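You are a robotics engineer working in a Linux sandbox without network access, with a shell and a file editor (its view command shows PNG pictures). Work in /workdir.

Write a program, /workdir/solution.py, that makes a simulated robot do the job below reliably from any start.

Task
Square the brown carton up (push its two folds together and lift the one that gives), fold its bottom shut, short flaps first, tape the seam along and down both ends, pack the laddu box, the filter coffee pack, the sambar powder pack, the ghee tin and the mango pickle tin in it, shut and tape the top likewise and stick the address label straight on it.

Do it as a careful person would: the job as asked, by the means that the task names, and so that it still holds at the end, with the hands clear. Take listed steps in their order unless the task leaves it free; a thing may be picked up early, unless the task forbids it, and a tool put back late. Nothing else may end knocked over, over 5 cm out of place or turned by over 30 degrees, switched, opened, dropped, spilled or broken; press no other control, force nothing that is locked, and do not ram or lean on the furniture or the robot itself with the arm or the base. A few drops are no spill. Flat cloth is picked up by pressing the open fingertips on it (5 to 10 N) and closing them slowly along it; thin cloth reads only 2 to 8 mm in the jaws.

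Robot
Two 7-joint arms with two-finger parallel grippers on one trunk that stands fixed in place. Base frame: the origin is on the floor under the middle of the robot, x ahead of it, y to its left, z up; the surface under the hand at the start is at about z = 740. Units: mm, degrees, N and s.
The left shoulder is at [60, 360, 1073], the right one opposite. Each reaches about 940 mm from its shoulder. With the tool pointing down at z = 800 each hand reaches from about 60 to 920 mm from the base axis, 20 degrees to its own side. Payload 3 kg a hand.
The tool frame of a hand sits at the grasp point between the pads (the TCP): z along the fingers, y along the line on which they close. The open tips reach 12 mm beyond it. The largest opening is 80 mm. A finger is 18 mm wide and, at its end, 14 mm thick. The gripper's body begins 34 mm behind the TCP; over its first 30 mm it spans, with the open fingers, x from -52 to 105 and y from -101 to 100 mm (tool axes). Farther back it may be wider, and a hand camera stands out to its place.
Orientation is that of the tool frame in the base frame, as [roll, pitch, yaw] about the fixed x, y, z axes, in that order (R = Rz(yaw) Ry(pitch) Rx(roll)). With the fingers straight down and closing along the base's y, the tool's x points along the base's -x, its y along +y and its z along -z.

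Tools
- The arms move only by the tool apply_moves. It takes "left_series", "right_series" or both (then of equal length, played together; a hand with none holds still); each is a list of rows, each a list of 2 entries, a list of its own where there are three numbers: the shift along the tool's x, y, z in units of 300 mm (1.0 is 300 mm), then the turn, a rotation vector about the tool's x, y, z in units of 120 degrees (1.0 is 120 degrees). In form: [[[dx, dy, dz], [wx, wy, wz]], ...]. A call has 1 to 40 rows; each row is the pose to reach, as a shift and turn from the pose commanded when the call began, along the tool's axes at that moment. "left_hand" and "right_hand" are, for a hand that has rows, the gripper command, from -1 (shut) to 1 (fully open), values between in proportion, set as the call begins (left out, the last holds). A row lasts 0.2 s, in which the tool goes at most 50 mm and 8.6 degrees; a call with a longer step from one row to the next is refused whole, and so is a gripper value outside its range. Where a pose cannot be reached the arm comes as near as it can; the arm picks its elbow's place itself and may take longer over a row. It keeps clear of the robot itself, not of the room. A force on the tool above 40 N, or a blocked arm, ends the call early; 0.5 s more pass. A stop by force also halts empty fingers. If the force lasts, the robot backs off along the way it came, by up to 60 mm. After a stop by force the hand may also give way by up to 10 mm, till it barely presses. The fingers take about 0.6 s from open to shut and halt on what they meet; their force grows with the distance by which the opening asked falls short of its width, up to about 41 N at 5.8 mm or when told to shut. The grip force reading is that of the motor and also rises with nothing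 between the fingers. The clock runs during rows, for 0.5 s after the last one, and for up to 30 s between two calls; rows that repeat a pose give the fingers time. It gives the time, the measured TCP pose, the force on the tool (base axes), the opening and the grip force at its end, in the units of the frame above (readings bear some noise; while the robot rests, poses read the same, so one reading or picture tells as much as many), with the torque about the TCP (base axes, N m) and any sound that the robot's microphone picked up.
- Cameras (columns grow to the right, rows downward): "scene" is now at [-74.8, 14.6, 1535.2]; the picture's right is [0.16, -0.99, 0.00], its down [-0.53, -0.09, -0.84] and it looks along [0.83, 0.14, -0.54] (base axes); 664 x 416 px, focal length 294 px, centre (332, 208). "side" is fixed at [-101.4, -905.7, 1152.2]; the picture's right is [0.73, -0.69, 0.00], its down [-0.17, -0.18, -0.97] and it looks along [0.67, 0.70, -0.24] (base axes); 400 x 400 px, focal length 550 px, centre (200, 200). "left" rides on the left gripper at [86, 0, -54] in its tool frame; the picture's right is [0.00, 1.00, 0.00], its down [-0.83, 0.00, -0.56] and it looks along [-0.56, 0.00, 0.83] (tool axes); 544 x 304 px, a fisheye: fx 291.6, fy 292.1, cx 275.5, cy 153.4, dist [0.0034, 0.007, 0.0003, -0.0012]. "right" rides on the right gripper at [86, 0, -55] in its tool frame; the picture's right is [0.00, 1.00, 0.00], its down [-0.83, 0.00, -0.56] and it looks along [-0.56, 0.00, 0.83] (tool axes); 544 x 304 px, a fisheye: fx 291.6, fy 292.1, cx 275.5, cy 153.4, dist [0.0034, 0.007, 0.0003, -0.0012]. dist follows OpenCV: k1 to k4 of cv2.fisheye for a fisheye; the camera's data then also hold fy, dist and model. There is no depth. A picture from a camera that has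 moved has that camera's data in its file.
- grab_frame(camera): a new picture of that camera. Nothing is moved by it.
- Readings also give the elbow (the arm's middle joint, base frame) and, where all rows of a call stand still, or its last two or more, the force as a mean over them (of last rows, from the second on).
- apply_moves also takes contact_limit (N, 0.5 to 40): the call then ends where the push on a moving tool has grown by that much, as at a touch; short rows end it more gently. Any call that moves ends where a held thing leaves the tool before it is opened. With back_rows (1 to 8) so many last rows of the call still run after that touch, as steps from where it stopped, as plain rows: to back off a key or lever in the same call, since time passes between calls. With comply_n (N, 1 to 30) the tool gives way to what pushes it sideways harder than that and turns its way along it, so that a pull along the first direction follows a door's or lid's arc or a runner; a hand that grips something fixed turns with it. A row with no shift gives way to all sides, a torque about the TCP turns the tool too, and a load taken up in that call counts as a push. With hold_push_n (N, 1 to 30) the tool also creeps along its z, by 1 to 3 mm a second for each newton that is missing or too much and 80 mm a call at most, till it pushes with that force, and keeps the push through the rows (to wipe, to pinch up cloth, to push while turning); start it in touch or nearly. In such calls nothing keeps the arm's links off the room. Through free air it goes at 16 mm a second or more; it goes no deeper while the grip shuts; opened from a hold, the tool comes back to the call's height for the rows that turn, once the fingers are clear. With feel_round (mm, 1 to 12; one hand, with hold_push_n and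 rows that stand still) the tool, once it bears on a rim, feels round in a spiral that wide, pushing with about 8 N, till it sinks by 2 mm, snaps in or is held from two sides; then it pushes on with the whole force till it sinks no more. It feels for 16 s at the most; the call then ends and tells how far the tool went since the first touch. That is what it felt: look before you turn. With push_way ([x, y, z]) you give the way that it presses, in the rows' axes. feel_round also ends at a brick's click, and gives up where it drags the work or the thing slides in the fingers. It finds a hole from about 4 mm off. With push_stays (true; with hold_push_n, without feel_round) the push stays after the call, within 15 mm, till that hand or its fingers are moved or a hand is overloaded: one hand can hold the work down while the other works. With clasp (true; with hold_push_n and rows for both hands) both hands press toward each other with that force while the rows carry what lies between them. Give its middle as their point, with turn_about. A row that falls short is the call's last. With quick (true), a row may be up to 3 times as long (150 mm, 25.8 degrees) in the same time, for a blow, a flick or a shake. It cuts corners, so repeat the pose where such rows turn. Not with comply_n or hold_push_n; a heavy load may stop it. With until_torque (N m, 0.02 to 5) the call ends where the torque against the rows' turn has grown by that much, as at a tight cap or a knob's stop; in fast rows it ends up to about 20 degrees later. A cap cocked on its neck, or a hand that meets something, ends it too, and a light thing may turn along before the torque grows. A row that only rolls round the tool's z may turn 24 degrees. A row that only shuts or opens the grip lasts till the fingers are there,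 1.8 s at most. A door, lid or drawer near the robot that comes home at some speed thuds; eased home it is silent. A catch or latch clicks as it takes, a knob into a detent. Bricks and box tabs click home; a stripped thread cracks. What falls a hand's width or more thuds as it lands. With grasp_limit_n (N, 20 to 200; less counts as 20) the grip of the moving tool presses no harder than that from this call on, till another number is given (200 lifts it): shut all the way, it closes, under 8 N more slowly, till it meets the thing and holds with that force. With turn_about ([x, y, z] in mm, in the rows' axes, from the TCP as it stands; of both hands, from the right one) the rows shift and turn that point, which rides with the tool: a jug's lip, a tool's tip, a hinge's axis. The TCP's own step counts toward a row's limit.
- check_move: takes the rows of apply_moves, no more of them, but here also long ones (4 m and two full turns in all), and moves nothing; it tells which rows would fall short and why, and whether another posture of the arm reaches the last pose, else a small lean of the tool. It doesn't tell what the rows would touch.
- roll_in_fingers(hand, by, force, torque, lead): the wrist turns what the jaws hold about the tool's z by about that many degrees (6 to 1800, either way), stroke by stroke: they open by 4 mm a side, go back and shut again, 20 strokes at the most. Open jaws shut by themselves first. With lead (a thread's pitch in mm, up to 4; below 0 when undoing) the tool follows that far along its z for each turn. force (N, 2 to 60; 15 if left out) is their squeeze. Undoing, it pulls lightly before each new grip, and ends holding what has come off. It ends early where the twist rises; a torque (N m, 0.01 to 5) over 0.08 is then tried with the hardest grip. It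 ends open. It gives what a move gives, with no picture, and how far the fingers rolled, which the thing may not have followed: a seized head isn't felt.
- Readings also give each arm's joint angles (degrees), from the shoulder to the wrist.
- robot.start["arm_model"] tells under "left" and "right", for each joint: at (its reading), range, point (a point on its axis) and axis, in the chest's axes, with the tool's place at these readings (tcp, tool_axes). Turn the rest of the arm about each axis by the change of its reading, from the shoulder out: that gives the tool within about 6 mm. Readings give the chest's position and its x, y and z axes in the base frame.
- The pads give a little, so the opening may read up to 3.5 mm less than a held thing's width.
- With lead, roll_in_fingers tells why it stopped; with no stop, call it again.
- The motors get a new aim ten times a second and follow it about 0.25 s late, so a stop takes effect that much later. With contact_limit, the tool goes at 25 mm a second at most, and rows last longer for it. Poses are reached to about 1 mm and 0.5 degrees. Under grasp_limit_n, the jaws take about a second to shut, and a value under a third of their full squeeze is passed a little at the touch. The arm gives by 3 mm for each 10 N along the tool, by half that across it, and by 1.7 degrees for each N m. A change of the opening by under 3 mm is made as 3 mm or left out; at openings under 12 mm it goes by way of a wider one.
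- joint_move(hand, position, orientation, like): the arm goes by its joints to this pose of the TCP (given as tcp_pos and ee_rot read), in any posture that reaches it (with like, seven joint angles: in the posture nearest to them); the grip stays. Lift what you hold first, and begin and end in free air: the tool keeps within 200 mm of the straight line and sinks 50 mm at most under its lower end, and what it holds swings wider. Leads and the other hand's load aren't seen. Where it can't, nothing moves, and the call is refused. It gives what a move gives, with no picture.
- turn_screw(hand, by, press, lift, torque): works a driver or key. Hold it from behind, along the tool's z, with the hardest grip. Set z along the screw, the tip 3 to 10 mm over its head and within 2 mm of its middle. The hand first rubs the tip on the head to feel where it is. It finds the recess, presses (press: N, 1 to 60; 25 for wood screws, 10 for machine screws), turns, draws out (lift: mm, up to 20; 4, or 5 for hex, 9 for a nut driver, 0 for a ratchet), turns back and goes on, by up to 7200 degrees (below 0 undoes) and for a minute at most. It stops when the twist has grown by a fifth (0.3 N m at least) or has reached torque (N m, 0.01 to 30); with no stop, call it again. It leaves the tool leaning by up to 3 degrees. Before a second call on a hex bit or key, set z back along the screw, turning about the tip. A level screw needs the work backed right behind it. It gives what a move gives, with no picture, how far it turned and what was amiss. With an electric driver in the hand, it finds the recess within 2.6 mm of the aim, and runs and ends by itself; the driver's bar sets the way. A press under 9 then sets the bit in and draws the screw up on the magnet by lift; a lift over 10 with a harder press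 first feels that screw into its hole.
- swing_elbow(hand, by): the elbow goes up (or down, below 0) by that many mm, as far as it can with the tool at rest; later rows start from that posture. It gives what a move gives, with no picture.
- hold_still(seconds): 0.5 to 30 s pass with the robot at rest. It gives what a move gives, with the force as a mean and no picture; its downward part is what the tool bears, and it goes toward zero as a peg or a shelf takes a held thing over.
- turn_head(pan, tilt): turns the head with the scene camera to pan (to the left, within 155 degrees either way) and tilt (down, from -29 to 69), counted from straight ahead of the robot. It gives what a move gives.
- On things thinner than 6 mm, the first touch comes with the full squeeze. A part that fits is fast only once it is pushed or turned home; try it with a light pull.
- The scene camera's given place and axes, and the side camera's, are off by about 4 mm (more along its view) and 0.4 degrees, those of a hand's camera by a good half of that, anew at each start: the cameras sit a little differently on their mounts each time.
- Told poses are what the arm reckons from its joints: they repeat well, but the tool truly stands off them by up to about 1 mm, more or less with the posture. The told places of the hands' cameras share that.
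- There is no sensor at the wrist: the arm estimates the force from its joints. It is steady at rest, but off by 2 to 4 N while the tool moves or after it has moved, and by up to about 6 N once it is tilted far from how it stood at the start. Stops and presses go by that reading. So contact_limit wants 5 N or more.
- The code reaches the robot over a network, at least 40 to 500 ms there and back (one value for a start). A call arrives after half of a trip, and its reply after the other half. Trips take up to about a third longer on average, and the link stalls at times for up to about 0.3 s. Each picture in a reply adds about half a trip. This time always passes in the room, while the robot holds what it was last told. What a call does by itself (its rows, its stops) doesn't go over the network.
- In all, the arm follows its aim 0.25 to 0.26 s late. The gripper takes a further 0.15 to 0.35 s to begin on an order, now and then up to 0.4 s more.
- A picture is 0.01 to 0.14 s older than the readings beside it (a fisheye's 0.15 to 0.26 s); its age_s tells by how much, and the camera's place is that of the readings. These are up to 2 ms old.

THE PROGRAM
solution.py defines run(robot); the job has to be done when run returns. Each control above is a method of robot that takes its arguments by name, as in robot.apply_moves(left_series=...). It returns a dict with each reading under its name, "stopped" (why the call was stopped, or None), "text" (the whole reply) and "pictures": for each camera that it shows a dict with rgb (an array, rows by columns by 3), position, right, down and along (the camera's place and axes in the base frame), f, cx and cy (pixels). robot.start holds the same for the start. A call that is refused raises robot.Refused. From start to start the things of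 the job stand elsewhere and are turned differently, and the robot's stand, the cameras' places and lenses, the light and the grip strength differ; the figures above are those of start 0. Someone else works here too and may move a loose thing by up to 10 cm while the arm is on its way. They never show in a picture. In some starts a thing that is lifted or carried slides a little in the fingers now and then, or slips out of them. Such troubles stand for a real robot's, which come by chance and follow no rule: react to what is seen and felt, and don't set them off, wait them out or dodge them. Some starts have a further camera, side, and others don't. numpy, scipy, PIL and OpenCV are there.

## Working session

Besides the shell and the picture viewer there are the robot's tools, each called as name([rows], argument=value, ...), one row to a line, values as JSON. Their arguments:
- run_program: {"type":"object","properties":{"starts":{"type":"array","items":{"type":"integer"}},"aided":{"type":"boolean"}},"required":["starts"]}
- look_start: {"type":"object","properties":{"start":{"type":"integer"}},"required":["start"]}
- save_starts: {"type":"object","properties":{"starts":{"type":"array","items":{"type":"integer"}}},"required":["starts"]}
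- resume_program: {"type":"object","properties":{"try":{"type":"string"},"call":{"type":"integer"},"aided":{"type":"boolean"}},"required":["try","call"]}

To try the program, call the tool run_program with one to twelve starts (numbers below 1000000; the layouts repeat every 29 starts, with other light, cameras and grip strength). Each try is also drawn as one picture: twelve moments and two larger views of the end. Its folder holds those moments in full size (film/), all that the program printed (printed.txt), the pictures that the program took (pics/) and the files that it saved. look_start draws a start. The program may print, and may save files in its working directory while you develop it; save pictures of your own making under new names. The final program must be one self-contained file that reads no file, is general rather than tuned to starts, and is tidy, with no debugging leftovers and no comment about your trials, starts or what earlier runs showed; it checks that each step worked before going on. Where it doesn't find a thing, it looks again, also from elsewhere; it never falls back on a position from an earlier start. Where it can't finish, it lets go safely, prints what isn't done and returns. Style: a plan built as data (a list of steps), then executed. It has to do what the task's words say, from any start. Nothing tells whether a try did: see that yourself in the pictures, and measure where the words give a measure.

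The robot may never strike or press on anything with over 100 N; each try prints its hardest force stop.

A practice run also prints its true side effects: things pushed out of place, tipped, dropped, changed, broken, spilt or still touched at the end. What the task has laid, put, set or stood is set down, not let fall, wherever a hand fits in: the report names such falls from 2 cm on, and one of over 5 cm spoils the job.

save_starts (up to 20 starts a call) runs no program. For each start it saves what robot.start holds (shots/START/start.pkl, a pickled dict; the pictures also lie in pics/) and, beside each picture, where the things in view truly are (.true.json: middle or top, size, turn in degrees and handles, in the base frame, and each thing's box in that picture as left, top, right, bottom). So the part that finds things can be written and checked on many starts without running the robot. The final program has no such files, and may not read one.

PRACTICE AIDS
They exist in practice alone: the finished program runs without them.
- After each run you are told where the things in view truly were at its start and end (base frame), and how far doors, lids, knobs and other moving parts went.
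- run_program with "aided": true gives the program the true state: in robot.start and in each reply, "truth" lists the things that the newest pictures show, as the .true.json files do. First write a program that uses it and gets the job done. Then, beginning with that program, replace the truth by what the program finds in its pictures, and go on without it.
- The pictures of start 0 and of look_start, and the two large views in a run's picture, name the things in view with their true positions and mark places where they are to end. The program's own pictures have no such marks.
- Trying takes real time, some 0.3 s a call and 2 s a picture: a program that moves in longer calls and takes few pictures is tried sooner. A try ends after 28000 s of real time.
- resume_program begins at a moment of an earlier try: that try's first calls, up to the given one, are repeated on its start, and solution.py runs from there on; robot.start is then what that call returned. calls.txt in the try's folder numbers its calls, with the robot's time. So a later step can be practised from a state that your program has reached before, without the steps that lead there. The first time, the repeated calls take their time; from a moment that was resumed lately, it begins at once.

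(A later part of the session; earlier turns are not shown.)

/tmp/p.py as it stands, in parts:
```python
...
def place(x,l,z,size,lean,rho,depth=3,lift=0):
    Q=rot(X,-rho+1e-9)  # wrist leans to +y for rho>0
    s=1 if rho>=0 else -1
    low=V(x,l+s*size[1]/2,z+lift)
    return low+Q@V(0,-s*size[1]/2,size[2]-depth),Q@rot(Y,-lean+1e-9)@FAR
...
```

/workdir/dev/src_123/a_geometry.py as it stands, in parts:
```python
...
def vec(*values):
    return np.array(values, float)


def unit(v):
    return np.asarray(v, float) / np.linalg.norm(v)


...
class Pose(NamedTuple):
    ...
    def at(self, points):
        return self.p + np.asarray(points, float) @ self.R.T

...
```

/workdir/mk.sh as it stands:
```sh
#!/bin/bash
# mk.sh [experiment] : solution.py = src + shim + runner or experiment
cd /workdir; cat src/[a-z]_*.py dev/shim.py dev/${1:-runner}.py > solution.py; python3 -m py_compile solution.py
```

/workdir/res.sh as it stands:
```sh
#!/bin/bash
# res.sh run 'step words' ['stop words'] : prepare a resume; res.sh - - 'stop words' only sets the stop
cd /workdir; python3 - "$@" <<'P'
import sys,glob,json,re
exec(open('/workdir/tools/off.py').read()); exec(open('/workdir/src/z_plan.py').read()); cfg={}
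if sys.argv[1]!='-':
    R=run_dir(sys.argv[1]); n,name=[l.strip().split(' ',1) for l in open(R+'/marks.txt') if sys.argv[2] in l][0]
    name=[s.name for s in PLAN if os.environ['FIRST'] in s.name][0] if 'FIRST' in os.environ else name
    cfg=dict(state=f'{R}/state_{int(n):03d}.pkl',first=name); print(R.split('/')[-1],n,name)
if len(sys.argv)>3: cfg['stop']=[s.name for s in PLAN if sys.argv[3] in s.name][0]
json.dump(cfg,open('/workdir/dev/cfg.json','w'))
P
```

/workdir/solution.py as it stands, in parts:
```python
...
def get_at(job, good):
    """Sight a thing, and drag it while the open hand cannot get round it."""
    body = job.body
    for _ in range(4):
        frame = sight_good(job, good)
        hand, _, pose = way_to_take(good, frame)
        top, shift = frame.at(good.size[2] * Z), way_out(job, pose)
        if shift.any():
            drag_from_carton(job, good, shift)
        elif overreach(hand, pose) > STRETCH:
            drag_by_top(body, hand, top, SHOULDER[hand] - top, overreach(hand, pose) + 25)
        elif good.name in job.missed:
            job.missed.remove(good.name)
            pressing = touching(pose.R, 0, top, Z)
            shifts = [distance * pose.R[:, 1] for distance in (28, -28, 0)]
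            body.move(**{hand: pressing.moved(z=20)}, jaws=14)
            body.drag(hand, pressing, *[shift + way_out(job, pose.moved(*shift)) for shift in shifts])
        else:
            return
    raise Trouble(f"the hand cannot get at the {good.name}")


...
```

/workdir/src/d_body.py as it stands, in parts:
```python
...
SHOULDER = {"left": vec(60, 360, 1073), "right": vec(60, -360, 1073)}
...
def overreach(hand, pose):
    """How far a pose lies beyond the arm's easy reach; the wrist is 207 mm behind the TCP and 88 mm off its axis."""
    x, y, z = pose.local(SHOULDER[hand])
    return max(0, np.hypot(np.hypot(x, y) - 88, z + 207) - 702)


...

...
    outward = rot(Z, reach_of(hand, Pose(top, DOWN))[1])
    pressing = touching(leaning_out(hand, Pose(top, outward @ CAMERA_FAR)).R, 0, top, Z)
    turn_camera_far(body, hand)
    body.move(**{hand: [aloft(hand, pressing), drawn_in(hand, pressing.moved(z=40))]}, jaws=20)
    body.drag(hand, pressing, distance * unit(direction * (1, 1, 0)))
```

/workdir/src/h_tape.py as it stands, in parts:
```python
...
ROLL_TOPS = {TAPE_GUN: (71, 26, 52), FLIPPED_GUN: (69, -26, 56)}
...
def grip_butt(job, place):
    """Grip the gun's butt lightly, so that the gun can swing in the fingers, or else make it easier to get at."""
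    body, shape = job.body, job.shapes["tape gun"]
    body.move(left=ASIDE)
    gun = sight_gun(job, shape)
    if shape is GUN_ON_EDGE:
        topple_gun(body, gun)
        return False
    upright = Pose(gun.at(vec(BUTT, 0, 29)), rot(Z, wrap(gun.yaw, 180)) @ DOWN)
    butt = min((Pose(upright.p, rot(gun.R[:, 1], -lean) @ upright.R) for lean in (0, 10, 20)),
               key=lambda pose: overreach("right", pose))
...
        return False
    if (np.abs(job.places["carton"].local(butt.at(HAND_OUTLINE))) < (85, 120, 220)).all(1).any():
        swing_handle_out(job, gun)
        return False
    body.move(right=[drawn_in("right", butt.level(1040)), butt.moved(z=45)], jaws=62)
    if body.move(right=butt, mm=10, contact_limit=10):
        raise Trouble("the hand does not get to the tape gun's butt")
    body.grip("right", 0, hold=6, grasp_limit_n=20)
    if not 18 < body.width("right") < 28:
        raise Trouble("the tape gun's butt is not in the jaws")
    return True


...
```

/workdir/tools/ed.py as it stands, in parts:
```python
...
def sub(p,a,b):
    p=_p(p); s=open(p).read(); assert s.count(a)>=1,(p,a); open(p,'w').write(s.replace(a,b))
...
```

```bash
cd /workdir; cat > /tmp/e.py <<'EOF'
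exec(open('tools/ed.py').read())
sub('d_body','''def drag_towards(body, hand, top, goal, distance):
    """Slide a thing toward a goal by a point on its top."""''','''def drag_by_top(body, hand, top, direction, distance):
    """Slide a thing over the table by a point on its top."""''')
sub('d_body','distance * unit((goal - top) * (1, 1, 0))','distance * unit(direction * (1, 1, 0))')
sub('i_goods','drag_towards(body, hand, top, SHOULDER[hand], ','drag_by_top(body, hand, top, SHOULDER[hand] - top, ')
sub('h_tape','''    if excess := max(overreach("right", butt) and overreach("right", upright), place.p[1] - 250 - butt.p[1]):
        drag_towards(body, "right", gun.at(ROLL_TOPS[shape]), vec(620, place.p[1] + 60, 0), min(130, excess + 40))
''','''    excess = max(overreach("right", butt) and overreach("right", upright), place.p[1] - 250 - butt.p[1])
    if excess > 0:
        inward = vec(620, min(place.p[1] + 60, -420), 0) - butt.p
        drag_by_top(body, "right", gun.at(ROLL_TOPS[shape]), inward, min(130, excess + 40))
''')
EOF
python3 /tmp/e.py; ./res.sh -; ./mk.sh; cat src/f_carton.py src/g_flaps.py src/j_label.py
```

```text
# ------------------------------------------------ squaring and turning over


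def slide_flat_carton(job):
    """Press on the flat carton and slide it to where both hands reach its folds well."""
    body = job.body

    def press(frame, *heights, **options):
        body.move(**{hand: [frame @ pose.moved(z=z) for z in heights] for hand, pose in pressing.items()}, **options)

    for _ in range(4):
        frame = sight_carton(job, FLAT).frame
        distance, angle = frame.gap(FLAT_SPOT)
        if distance < 10 and angle < 3:
            return
        pressing = {"left": Pose(vec(-35, 155, 19), axes(-Z, Y)), "right": Pose(vec(-35, -120, 19), axes(-Z, -Y))}
        if reach_of("left", frame @ pressing["left"])[0] > 785:
            pressing = {"right": pressing["right"].moved(y=120)}
            body.move(left=ASIDE)
        press(frame, 130, 14, jaws=50)
        press(frame, 0, mm=2.5)
        press(FLAT_SPOT, 0, mm=8, deg=2)
        press(FLAT_SPOT, 150)
        job.places["carton"] = FLAT_SPOT
    raise Trouble("the flat carton does not slide into place")


def at_folds(opening, squeeze, swing=None):
    """Fingertips at the flat carton's two folds as its lower crease opens and its long wall swings up."""
    diagonal = np.hypot(220 + 150 * cos(opening), 150 * sin(opening))
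    if swing is None:
        level = np.degrees(np.arcsin(150 * sin(opening) / diagonal))
        swing = level + (opening - level) * max(0, 1 - opening / 40)
    other = opening - swing
    drift = np.clip((opening - 20) / 70, 0, 1)
    crease = vec(-21 * drift, -35 - 110 * drift, 14)
    tips = (crease + vec(0, 220 * cos(swing) - squeeze, 220 * sin(swing)),
            crease + vec(0, squeeze - 150 * cos(other), 150 * sin(other)))
    tilts = np.clip(other - 36, 0, 50), np.clip(swing - 30, 0, 50) * (opening > 50)
    turns = [rot(X, -side * tilt) @ axes(-Z, side * Y) for side, tilt in zip((1, -1), tilts)]
    return [Pose(tip + 9 * turn[:, 0], turn) for tip, turn in zip(tips, turns)]


def raised(pair, height):
    return [pose.moved(z=height) for pose in pair]


def square_up(job):
    """Push the folds together, lift the left one, and bend the creases past square so that they stay."""
    body = job.body
    slide_flat_carton(job)
    frame = job.places["carton"]
    apart = at_folds(0, -12)
    body.move_both(frame, [raised(apart, 130), raised(apart, 25)], jaws=50)
    body.move_both(frame, [apart, at_folds(0, 14)], mm=5)
    body.move_both(frame, [at_folds(*step) for step in ((4, 14), (8, 12), (12, 9), (16, 6), (22, 3))], mm=4)
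    body.move_both(frame, [at_folds(opening, -1) for opening in range(30, 91, 10)], mm=10)

    def bend(*steps, **options):
        body.move_both(frame, [at_folds(opening, -2, swing) for opening, swing in steps], deg=4, **options)

    bend((100, 39), (110, 43), (120, 45), mm=8)
    bend((128, 46), (136, 47), (136, 46), mm=4, contact_limit=15)
    bend((133, 40), (127, 30), (118, 22), (112, 17), mm=8)
    left, right = at_folds(112, -2, 17)
    body.move(left=frame @ left.moved(y=30), mm=3)
    body.move_both(frame, [(left.moved(0, 60, 30), right.moved(0, -40, 20))], mm=10)
    body.move_both(frame, [(left.moved(0, 60, 130), right.moved(0, -40, 160))])
    job.places["carton"] = frame @ spot(-21, -35, 0, 0)
    skew, = sight_carton(job, TUBE).joints
    if abs(skew) > 65:
        raise Trouble("the carton has not stayed square")


def at_end_wall(side, tilt, roll, squeeze):
    """Fingertips at an end wall, the hand tilt degrees below level and rolled about its own axis."""
    reach = HALF_LENGTH + 2 + 12 * cos(tilt) + 9 * sin(tilt) - squeeze
    return Pose(side * reach * Y, rot(X, side * tilt) @ rot(Y, roll) @ axes(-side * Y, -Z))


def shove(job, distance, height=65):
    """Push the carton along its seam, to the left or, below 0, to the right."""
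    body, frame, side = job.body, job.places["carton"], -1 if distance > 0 else 1
    pushing = at_end_wall(side, 45, 0, 0).moved(z=height)
    hand, other = HANDS[::side]
    body.move(**{hand: [frame @ pushing.moved(0, 45 * side, 150), frame @ pushing.moved(y=25 * side)],
                 other: HOME[other].moved(y=-120 * side)}, jaws=60)
    body.move(**{hand: frame @ pushing.moved(y=distance)}, mm=8)
    body.move(**{hand: [frame @ pushing.moved(y=distance + 25 * side), frame @ pushing.moved(0, distance + 45 * side, 200)]})
    job.places["carton"] = frame @ spot(0, distance, 0, 0)


def turn_over(job, hold, landing, angle, tilt, opening, left_ahead=0):
    """Clasp the carton at the frame hold, roll it by the angle, and set it down with that frame at landing.

    With the left hand rolled 90 degrees ahead, its fingers lie one above the other and keep a tube square.
    """
    body, squeeze = job.body, 10

    def carry(*steps, **options):
        body.move(*[[frame @ at_end_wall(side, slope, roll + left_ahead * (side > 0), push)
                     for frame, slope, roll, push in steps] for side in (1, -1)], **options)

    carry((hold.moved(z=190), 50, 0, -50), (hold.moved(z=70), tilt, 0, -25), (hold, tilt, 0, -14), jaws=opening, mm=25)
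    carry((hold, tilt, 0, squeeze), mm=4)
    aloft = landing.level(TABLE + 208)
    carry((hold.moved(z=25), tilt, 0, squeeze), (aloft, tilt, 0, squeeze), mm=10, deg=3)
    carry(*[(aloft, tilt, roll, squeeze) for roll in range(45, angle + 1, 45)], mm=15)
    carry((landing.moved(z=10), tilt, angle, squeeze), mm=12)
    carry((landing.moved(z=-1), tilt, angle, squeeze), mm=2)
    carry((landing, tilt, angle, -15), mm=5)
    carry((landing.moved(z=50), 15, angle, -45), (landing.level(1100), 50, angle - 90, -90))
    body.go_home()


def stand_bottom_up(job):
    found = sight_carton(job, TUBE)
    aside = WORK_SPOT.p[1] - 22 - found.frame.p[1] - found.joints[0] / 2
    if abs(aside) > 22:
        shove(job, aside)
        found = sight_carton(job, TUBE)
    skew, = found.joints
    height = np.sqrt(150 ** 2 - skew ** 2) - 23
    hold = found.frame @ spot(-21, 0.8 * skew, 0, height)
    turn_over(job, hold, BOTTOM_SPOT @ spot(height - 79, 0, 0, 125.5 + 21), 90, 2, {"left": 26, "right": 42}, left_ahead=90)
    job.places["carton"] = BOTTOM_SPOT
    try:
        sight_carton(job, UPTURNED_OPEN)
    except Lost:
        raise Trouble("the carton does not stand bottom up") from None


def turn_upright(job):
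    hold = sight_carton(job, UPTURNED_SHUT).frame @ spot(0, 0, 0, UPTURNED_RIM + 2 - 75)
    turn_over(job, hold, WORK_SPOT @ spot(0, 0, 0, 75), 180, 7, 40)
    job.places["carton"] = WORK_SPOT

# --------------------------------------------------------------------- flaps
# These poses are given in the frame of the carton's rim. Side 1 is left, or far.


def on_short_flap(side, folded, out, turn, finger, gap=0):
    """A fingertip on the outer face of a short flap, out mm from its crease."""
    along, normal = vec(0, -side * sin(folded), cos(folded)), vec(0, side * cos(folded), sin(folded))
    return touching(turn, finger, vec(0, side * 110, -4) + out * along + (4 + gap) * normal, normal)


def folding_short(folded, out, gap=0, beside=0):
    """Both hands on the short flaps, the left one nearer and the right one farther by beside."""
    return [on_short_flap(side, folded, out, rot(X, -side * 30) @ DOWN, -side * 47, gap).moved(x=-side * beside)
            for side in (1, -1)]


def pinching_long(side, folded, back=0):
    """The right hand at the end of a long flap, with the flap between its jaws; it stays level at a spread flap."""
    out = np.interp(folded, (-55, -10, 20), (40, 58, 64))
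    return Pose(vec(side * 75, -104 - back, -1) + rot(Y, -side * folded) @ vec(side * 2, 0, out),
                rot(Y, -side * max(folded, -10)) @ axes(Y, Z))


def holding_down(x, y, height, tilt=60):
    """The left hand's fingertips across the top, height above the shut flaps."""
    return touching(rot(X, tilt) @ axes(-Y, -Z), 0, vec(x, y, 4 + height), Z)


ON_BOTH_SHORT_FLAPS = Pose(vec(-42, 0, 11), DOWN)


def fold_upright_short_flaps(body, rim):
    """Overbend both short flaps, so that the left hand can press both; tells where the light carton has slid to."""
    start = folding_short(0, 44, 15)
    body.move_both(rim, [raised(start, 110), start], jaws=80, mm=25)
    body.move_both(rim, [folding_short(folded, 44 - folded / 15) for folded in range(0, 91, 15)], mm=8)
    body.move_both(rim, [folding_short(folded, 38) for folded in (105, 120, 135, 145)], mm=4)
    body.move_both(rim, [folding_short(folded, 38) for folded in (125, 105, 90, 70, 50)], mm=10)
    left, right = raised(folding_short(40, 45), 70)
    body.move_both(rim, [(left, right), (left.moved(z=20), right.moved(0, -120, 20))])
    body.move(left=[rim @ ON_BOTH_SHORT_FLAPS.moved(z=110), rim @ ON_BOTH_SHORT_FLAPS.moved(z=50)], mm=25)
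    body.move(left=rim @ ON_BOTH_SHORT_FLAPS, mm=5)
    body.move(right=viewing(rim.at(-HALF_LENGTH * Y), 240, rim.yaw - 90, -16))
    found = fit([body.picture("right")], UPTURNED_HALF_SHUT, rim.level(TABLE))
    note('half', rim.local(found.frame.p), found.frame.yaw - rim.yaw, found.match, found.seen)
    if found.match < UPTURNED_HALF_SHUT.least_match:
        raise Trouble("the short flaps are not folded")
    return rim @ spot(0, rim.local(found.frame.p)[1], 0, 0)


def fold_spread_short_flaps(body, rim):
    """Fold both short flaps; the right hand keeps its flap down until the left hand presses both."""
    start = folding_short(-65, 88, 8)
    body.move_both(rim, [raised(start, 110), start], jaws=80, mm=25)
    arc = ((-60, 72, 12), (-45, 62, 8), (-20, 58, 3), (0, 58), (15, 58), (30, 58), (45, 58),
           (60, 56, 0, 14), (75, 54, 0, 28), (90, 52, 0, 42))
    body.move_both(rim, [folding_short(*step) for step in arc], mm=8)
    body.move_both(rim, [folding_short(100, 50, 0, 42), folding_short(108, 48, 0, 42)], mm=4)
    keeping = folding_short(96, 45, 0, 42)[1]
    rising = [folding_short(folded, 52, 0, 42)[0] for folded in (90, 70, 50, 35)]
    rising.append(on_short_flap(1, 30, 60, DOWN, 47, 10).moved(x=-42))
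    body.move(left=[rim @ pose for pose in rising], right=rim @ keeping, mm=10)
    pressing = [on_short_flap(1, folded, 60, DOWN, 47).moved(x=-42) for folded in (35, 50, 65, 80)]
    body.move(left=[rim @ pose for pose in pressing + [ON_BOTH_SHORT_FLAPS]], mm=8)
    body.move(right=[rim @ keeping.moved(0, -20, 25), rim @ keeping.moved(0, -90, 90)])
    return rim


def fold_long_flap(body, rim, side, rest):
    """Pinch a long flap's end, reaching farther if the jaws miss it, and fold it; tells where the rim then is."""
    upright = -min(rest, 10)
    body.move(right=rim @ pinching_long(side, -rest, 50), jaws=70)
    body.move(right=[rim @ pinching_long(side, folded) for folded in np.linspace(-rest, upright, 3)], mm=10)
    for _ in range(3):
        body.grip("right", 0)
        if body.width("right") > 1.5:
            body.move(right=[rim @ pinching_long(side, folded) for folded in np.linspace(upright, 72, 14)], deg=7)
            return rim
        body.grip("right", 70)
        rim = rim @ spot(0, 14, 0, 0)
        body.move(right=rim @ pinching_long(side, upright), mm=10)
    raise Trouble("the flap is not in the jaws")


def release_long_flap(body, rim, side):
    body.grip("right", 10)
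    body.move(right=rim @ pinching_long(side, 71, 30), mm=10)


def fold_shut(job, shape, height, fold_short_flaps):
    """Fold the short flaps, then the long ones; the left hand stays on them."""
    body = job.body
    found = sight_carton(job, shape)
    near, far = found.joints[:2] or (0, 0)
    rim = fold_short_flaps(body, found.frame.moved(z=height))
    rim = fold_long_flap(body, rim, 1, far)
    body.move(left=[rim @ ON_BOTH_SHORT_FLAPS.moved(z=70), rim @ holding_down(40, 130, 80),
                    rim @ holding_down(77, 92, 50, 30)], mm=20)
    body.move(left=rim @ holding_down(77, 92, 10, 30), mm=6)
    release_long_flap(body, rim, 1)
    body.move(left=rim @ holding_down(77, 92, -3, 30), right=rim @ pinching_long(1, 20, 35))
    rim = fold_long_flap(body, rim, -1, near)
    body.move(left=[rim @ holding_down(77, 92, 60, 30), rim @ holding_down(10, 50, 65)], mm=15)
    body.move(left=rim @ holding_down(10, 50, 13), mm=4)
    release_long_flap(body, rim, -1)
    body.move(left=[rim @ holding_down(5, 50, 0), rim @ holding_down(0, 48, -13)], mm=3)
    body.move(right=[rim @ Pose(vec(0, -170, 100), rot(X, -10) @ axes(Y, Z)),
                     rim @ Pose(vec(0, -270, 150), rot(X, -50) @ rot(Y, 120) @ axes(Y, -Z)), HOME["right"]])


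def hold_flaps_again(job, shape, height, place):
    """Push the carton back if it has been knocked from its place, and press its long flaps down once more."""
    body = job.body
    knocked = sight_carton(job, shape).frame.p[1] - place.p[1]
    if abs(knocked) > 30:
        shove(job, -knocked, 0.65 * height)
        body.go_home()
        sight_carton(job, shape)
    rim = job.places["carton"].moved(z=height)
    body.move(left=[rim @ holding_down(0, 90, 170), rim @ holding_down(0, 50, 75)], right=HOME["right"], jaws=80)
    body.move(left=[rim @ holding_down(0, 50, 5), rim @ holding_down(0, 48, -13)], mm=4)


def spreading_short(spread, out, gap=0):
    pair = []
    for side in (1, -1):
        along, normal = vec(0, side * sin(spread), cos(spread)), vec(0, -side * cos(spread), sin(spread))
        point = vec(0, side * HALF_LENGTH, -4) + out * along + (2 + gap) * normal
        pair.append(touching(rot(X, -side * 15) @ DOWN, -side * 47, point, normal))
    return pair


def spreading_long(spread, out, gap=0):
    pair = []
    for side in (-1, 1):
        along, normal = vec(side * sin(spread), 0, cos(spread)), vec(-side * cos(spread), 0, sin(spread))
        turn = rot(X, side * 20) @ rot(Y, side * 10) @ axes(-Z, side * X)
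        point = vec(side * HALF_WIDTH, 0, 0) + out * along + (2 + gap + 7 * abs(turn[:, 1] @ normal)) * normal
        pair.append(touching(turn, 0, point, normal))
    return pair


def spread_flaps(job):
    """Bend the four top flaps outward, two opposite ones at a time, so that a hand fits in."""
    body = job.body
    rim = sight_carton(job, UPRIGHT_OPEN).frame.moved(z=UPRIGHT_RIM)

    def bend(pushing, start, opening):
        body.move_both(rim, [raised(start, 80)], jaws=opening, hold=2)
        body.move_both(rim, [start], mm=10)
        body.move_both(rim, [pushing(0, 66)] + [pushing(spread, 58) for spread in range(15, 106, 15)], mm=10)
        body.move_both(rim, [pushing(spread, 58) for spread in (80, 55, 40)] + [raised(pushing(40, 58), 130)], mm=15)

    bend(spreading_short, spreading_short(0, 60, 15), 80)
    start = spreading_long(0, 68, 10)
    body.move(left=rim @ Pose(vec(-60, 150, 170), start[0].R),
              right=[rim @ Pose(vec(60, -200, 170), rot(Z, 90) @ DOWN), rim @ Pose(vec(70, -120, 170), start[1].R)], jaws=0)
    bend(spreading_long, start, 0)
    body.move(left=HOME["left"], right=Pose(vec(720, -330, 1080), rot(Z, 90) @ DOWN), jaws=80)
    body.go_home()
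    if min(sight_carton(job, UPRIGHT_SPREAD).joints) < 25:
        raise Trouble("the flaps have sprung back")


def lift_short_flap(body, rim, side, spread):
    """Bend up a short flap that has been pushed so low that only shut fingers fit under it."""
    def under(folded, out, gap=0):
        return rim @ on_short_flap(side, folded, out, rot(X, -side * 52) @ DOWN, 0, gap)

    hand, start = HANDS[side < 0], under(-spread, 100, 8)
    body.move(**{hand: [start.moved(z=190), start.moved(z=40)]}, jaws=0)
    arc = [under(folded, 62) for folded in np.linspace(-spread, -5, 8)]
    body.move(**{hand: [start, under(-spread, 66, 8)] + arc + [under(-30, 62), under(-60, 100)]}, mm=8)
    body.move(**{hand: [under(-60, 100).moved(z=130), HOME[hand]]})


def draw_carton(job, place):
    """Hook two fingertips behind the left wall and draw the open carton to a place on its left."""
    body = job.body
    body.go_home()
    found = sight_carton(job, UPRIGHT_SPREAD)
    rim, goal = found.frame.moved(z=UPRIGHT_RIM), place.moved(z=UPRIGHT_RIM)
    turn = rot(X, 10) @ rot(Z, 90) @ DOWN
    hooked = touching(turn, 0, vec(0, 110, -12), -Y)
    free = hooked.moved(y=-14)
    body.move(left=HOME["left"].moved(y=120), right=(rim @ free).level(1050), jaws={"right": 70})
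    body.move(right=rim @ free.moved(z=40))
    body.move(right=[rim @ free, rim @ hooked, goal @ hooked], mm=8, deg=2)
    body.move(right=[goal @ free, goal @ free.moved(z=130)], mm=20)
    job.places["carton"] = place
    body.move(right=HOME["right"], jaws=80)
    return found.joints


def ready_top(job):
    """Bring the packed carton to where the arms cross freely over it, with no short flap hanging low."""
    for side, spread in zip((-1, 1), draw_carton(job, TOP_SPOT)[2:]):
        if spread > 66:
            lift_short_flap(job.body, TOP_SPOT.moved(z=UPRIGHT_RIM), side, min(spread, 100))

# --------------------------------------------------------------------- label

LABEL_HAND = axes(rot(Y, 55) @ X, Y)
LABEL_ASIDE = -32


def under_label(along, height, opening):
    """In the label's frame: the lower fingertip along mm past its near edge and height above it."""
    tip = vec(along - 57, 0, FEEDER_HEIGHT + height)
    return Pose(tip - LABEL_HAND @ vec(0, -opening / 2, 12), LABEL_HAND)


def clear_lane(job):
    """Push the carton to the left until the hand has room behind the label."""
    frame = sight_carton(job, UPRIGHT_SHUT).frame
    label = job.places["address label"]
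    corners = label.local(frame.at(block((-79, 79), (-114,), (0,))))
    distance = (75 - corners[:, 1].min()) / cos(frame.yaw - label.yaw)
    if distance > 0:
        shove(job, distance)


def peel_label(job):
    """Slip a finger under the label's free end, pinch it and lift the label off its feeder."""
    body = job.body
    body.move(left=ASIDE)
    label = sight(job, "address label", LABEL,
                  lambda frame: {"right": viewing(frame.at(vec(0, 0, FEEDER_HEIGHT)), 230, 0, 42)}).frame
    body.move(right=label @ under_label(-15, 110, 40), jaws=40)
    body.move(right=label @ under_label(-15, -20, 40), mm=15)
    body.move(right=[label @ under_label(12, -20, 40), label @ under_label(14, 2, 40)], mm=4)
    body.move(right=label @ under_label(18, 8, 16), jaws=16, mm=3)
    held = under_label(23, 12, 0)
    body.move(right=label @ held, jaws=0, mm=2, hold=3)
    body.move(right=[label @ held.moved(*shift) for shift in ((0, 0, 25), (-20, 0, 60), (-40, 0, 120))], mm=5)
    body.move(right=label @ held.moved(-40, 0, 200), mm=20)
    if fit([body.picture("right")], LABEL, label).match > LABEL.least_match:
        raise Trouble("the label has stayed on its feeder")


def sight_stuck_label(job):
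    """The frames of the carton and of the label on its top."""
    found = sight_carton(job, UPRIGHT_SHUT)
    label = fit(found.pictures, STUCK_LABEL, found.frame @ spot(LABEL_ASIDE, 0, 90, 0))
    note('label', found.frame.local(label.frame.p), wrap(label.frame.yaw - found.frame.yaw, 180), label.match)
    if label.match < STUCK_LABEL.least_match:
        raise Trouble("the label is not on the carton")
    return found.frame, label.frame


def stick_label(job):
    """Lay the label lengthwise on the near half of the top; the left hand pins it while the right one lets go."""
    body = job.body
    clear_lane(job)
    top = sight_carton(job, UPRIGHT_SHUT).frame.moved(z=STUCK_LABEL.height)
    peel_label(job)

    def laying(y, height):
        return top @ Pose(vec(LABEL_ASIDE, y, height), rot(Z, 90) @ LABEL_HAND)

    def pinning(y, height):
        return top @ holding_down(LABEL_ASIDE, y, height, 55)

    body.move(right=laying(11, 140), mm=20)
    body.move(right=[laying(*step) for step in ((11, 94), (-2, 83), (-17, 70), (-33, 48), (-41, 32))], mm=4)
    body.move(left=[pinning(150, 150), pinning(54, 35)], jaws=30)
    body.move(left=[pinning(42, 8), pinning(42, -9)], mm=4)
    body.grip("right", 10)
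    body.move(right=laying(-70, 30), mm=3)
    body.move(right=[laying(-130, 70), laying(-130, 150)], mm=15)
    body.move(left=[pinning(42, 30), pinning(100, 170)], mm=20)
    body.go_home()
    sight_stuck_label(job)


def press_label(job):
    """Dab the label down all over, and see that it lies straight."""
    body = job.body
    _, label = sight_stuck_label(job)
    turn = rot(Z, wrap(label.yaw - 90, 180) + 90) @ DOWN
    dabs = [Pose(label.at(vec(x, 0, STUCK_LABEL.height + 12)), turn) for x in (0, 24, 46, -24, -46)]
    body.move(left=ASIDE, right=dabs[0].moved(z=60), jaws={"right": 34})
    body.move(right=[dab.moved(z=z) for dab in dabs for z in (12, 2, -4, -4, 12)], mm=5)
    body.move(right=dabs[-1].moved(z=200))
    body.go_home()
    carton, label = sight_stuck_label(job)
    body.move(**HOME, jaws=80)
    if abs(wrap(label.yaw - carton.yaw, 90)) > 6:
        raise Trouble("the label is not straight")
```

```bash
cd /workdir; cat > mkfinal.sh <<'EOF'
#!/bin/bash
cd /workdir; cat src/[a-z]_*.py | grep -vE "^\s*note\(" > solution.py; python3 -m py_compile solution.py && python3 -m pyflakes solution.py 2>/dev/null
EOF
chmod +x mkfinal.sh; ./res.sh -; ./mk.sh; cat tools/sum.py
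```

```text
import sys,glob,re
for n in sys.argv[1:]:
  for R in sorted(glob.glob(f'/workdir/runs/{int(n):03d}_*')):
    L=open(R+'/log.txt').read().splitlines(); m=[l for l in L if l.startswith('===')]; T='\n'.join(L)
    print(R.split('/')[-1],m[-1],'grip',re.findall(r'w2[12]\.\d g(\d+)',T)[:1],'tube',re.findall(r'see TUBE \S+ \S+ (\S+)',T)[:1],'tape',[min(map(int,x.split())) for x in re.findall(r'tape \[(.*)\]',T)]); k=0
    for i,l in enumerate(L):
        c=lambda: ([x.split()[0] for x in L[:i] if x.startswith('#')] or ['#'])[-1]
        if l.startswith(('!!','FAIL')) or 'MOVED' in l or 'NONE' in l:
            k+=1
            if k<7: print('    ',c(),l[:150])
        elif l.startswith('   label'): print('  ',l[:60])
        elif re.search('heard:.*(thud|crack|clat|knock)',l): print('    ',l.split()[0],l[l.index('heard'):][:80])
```

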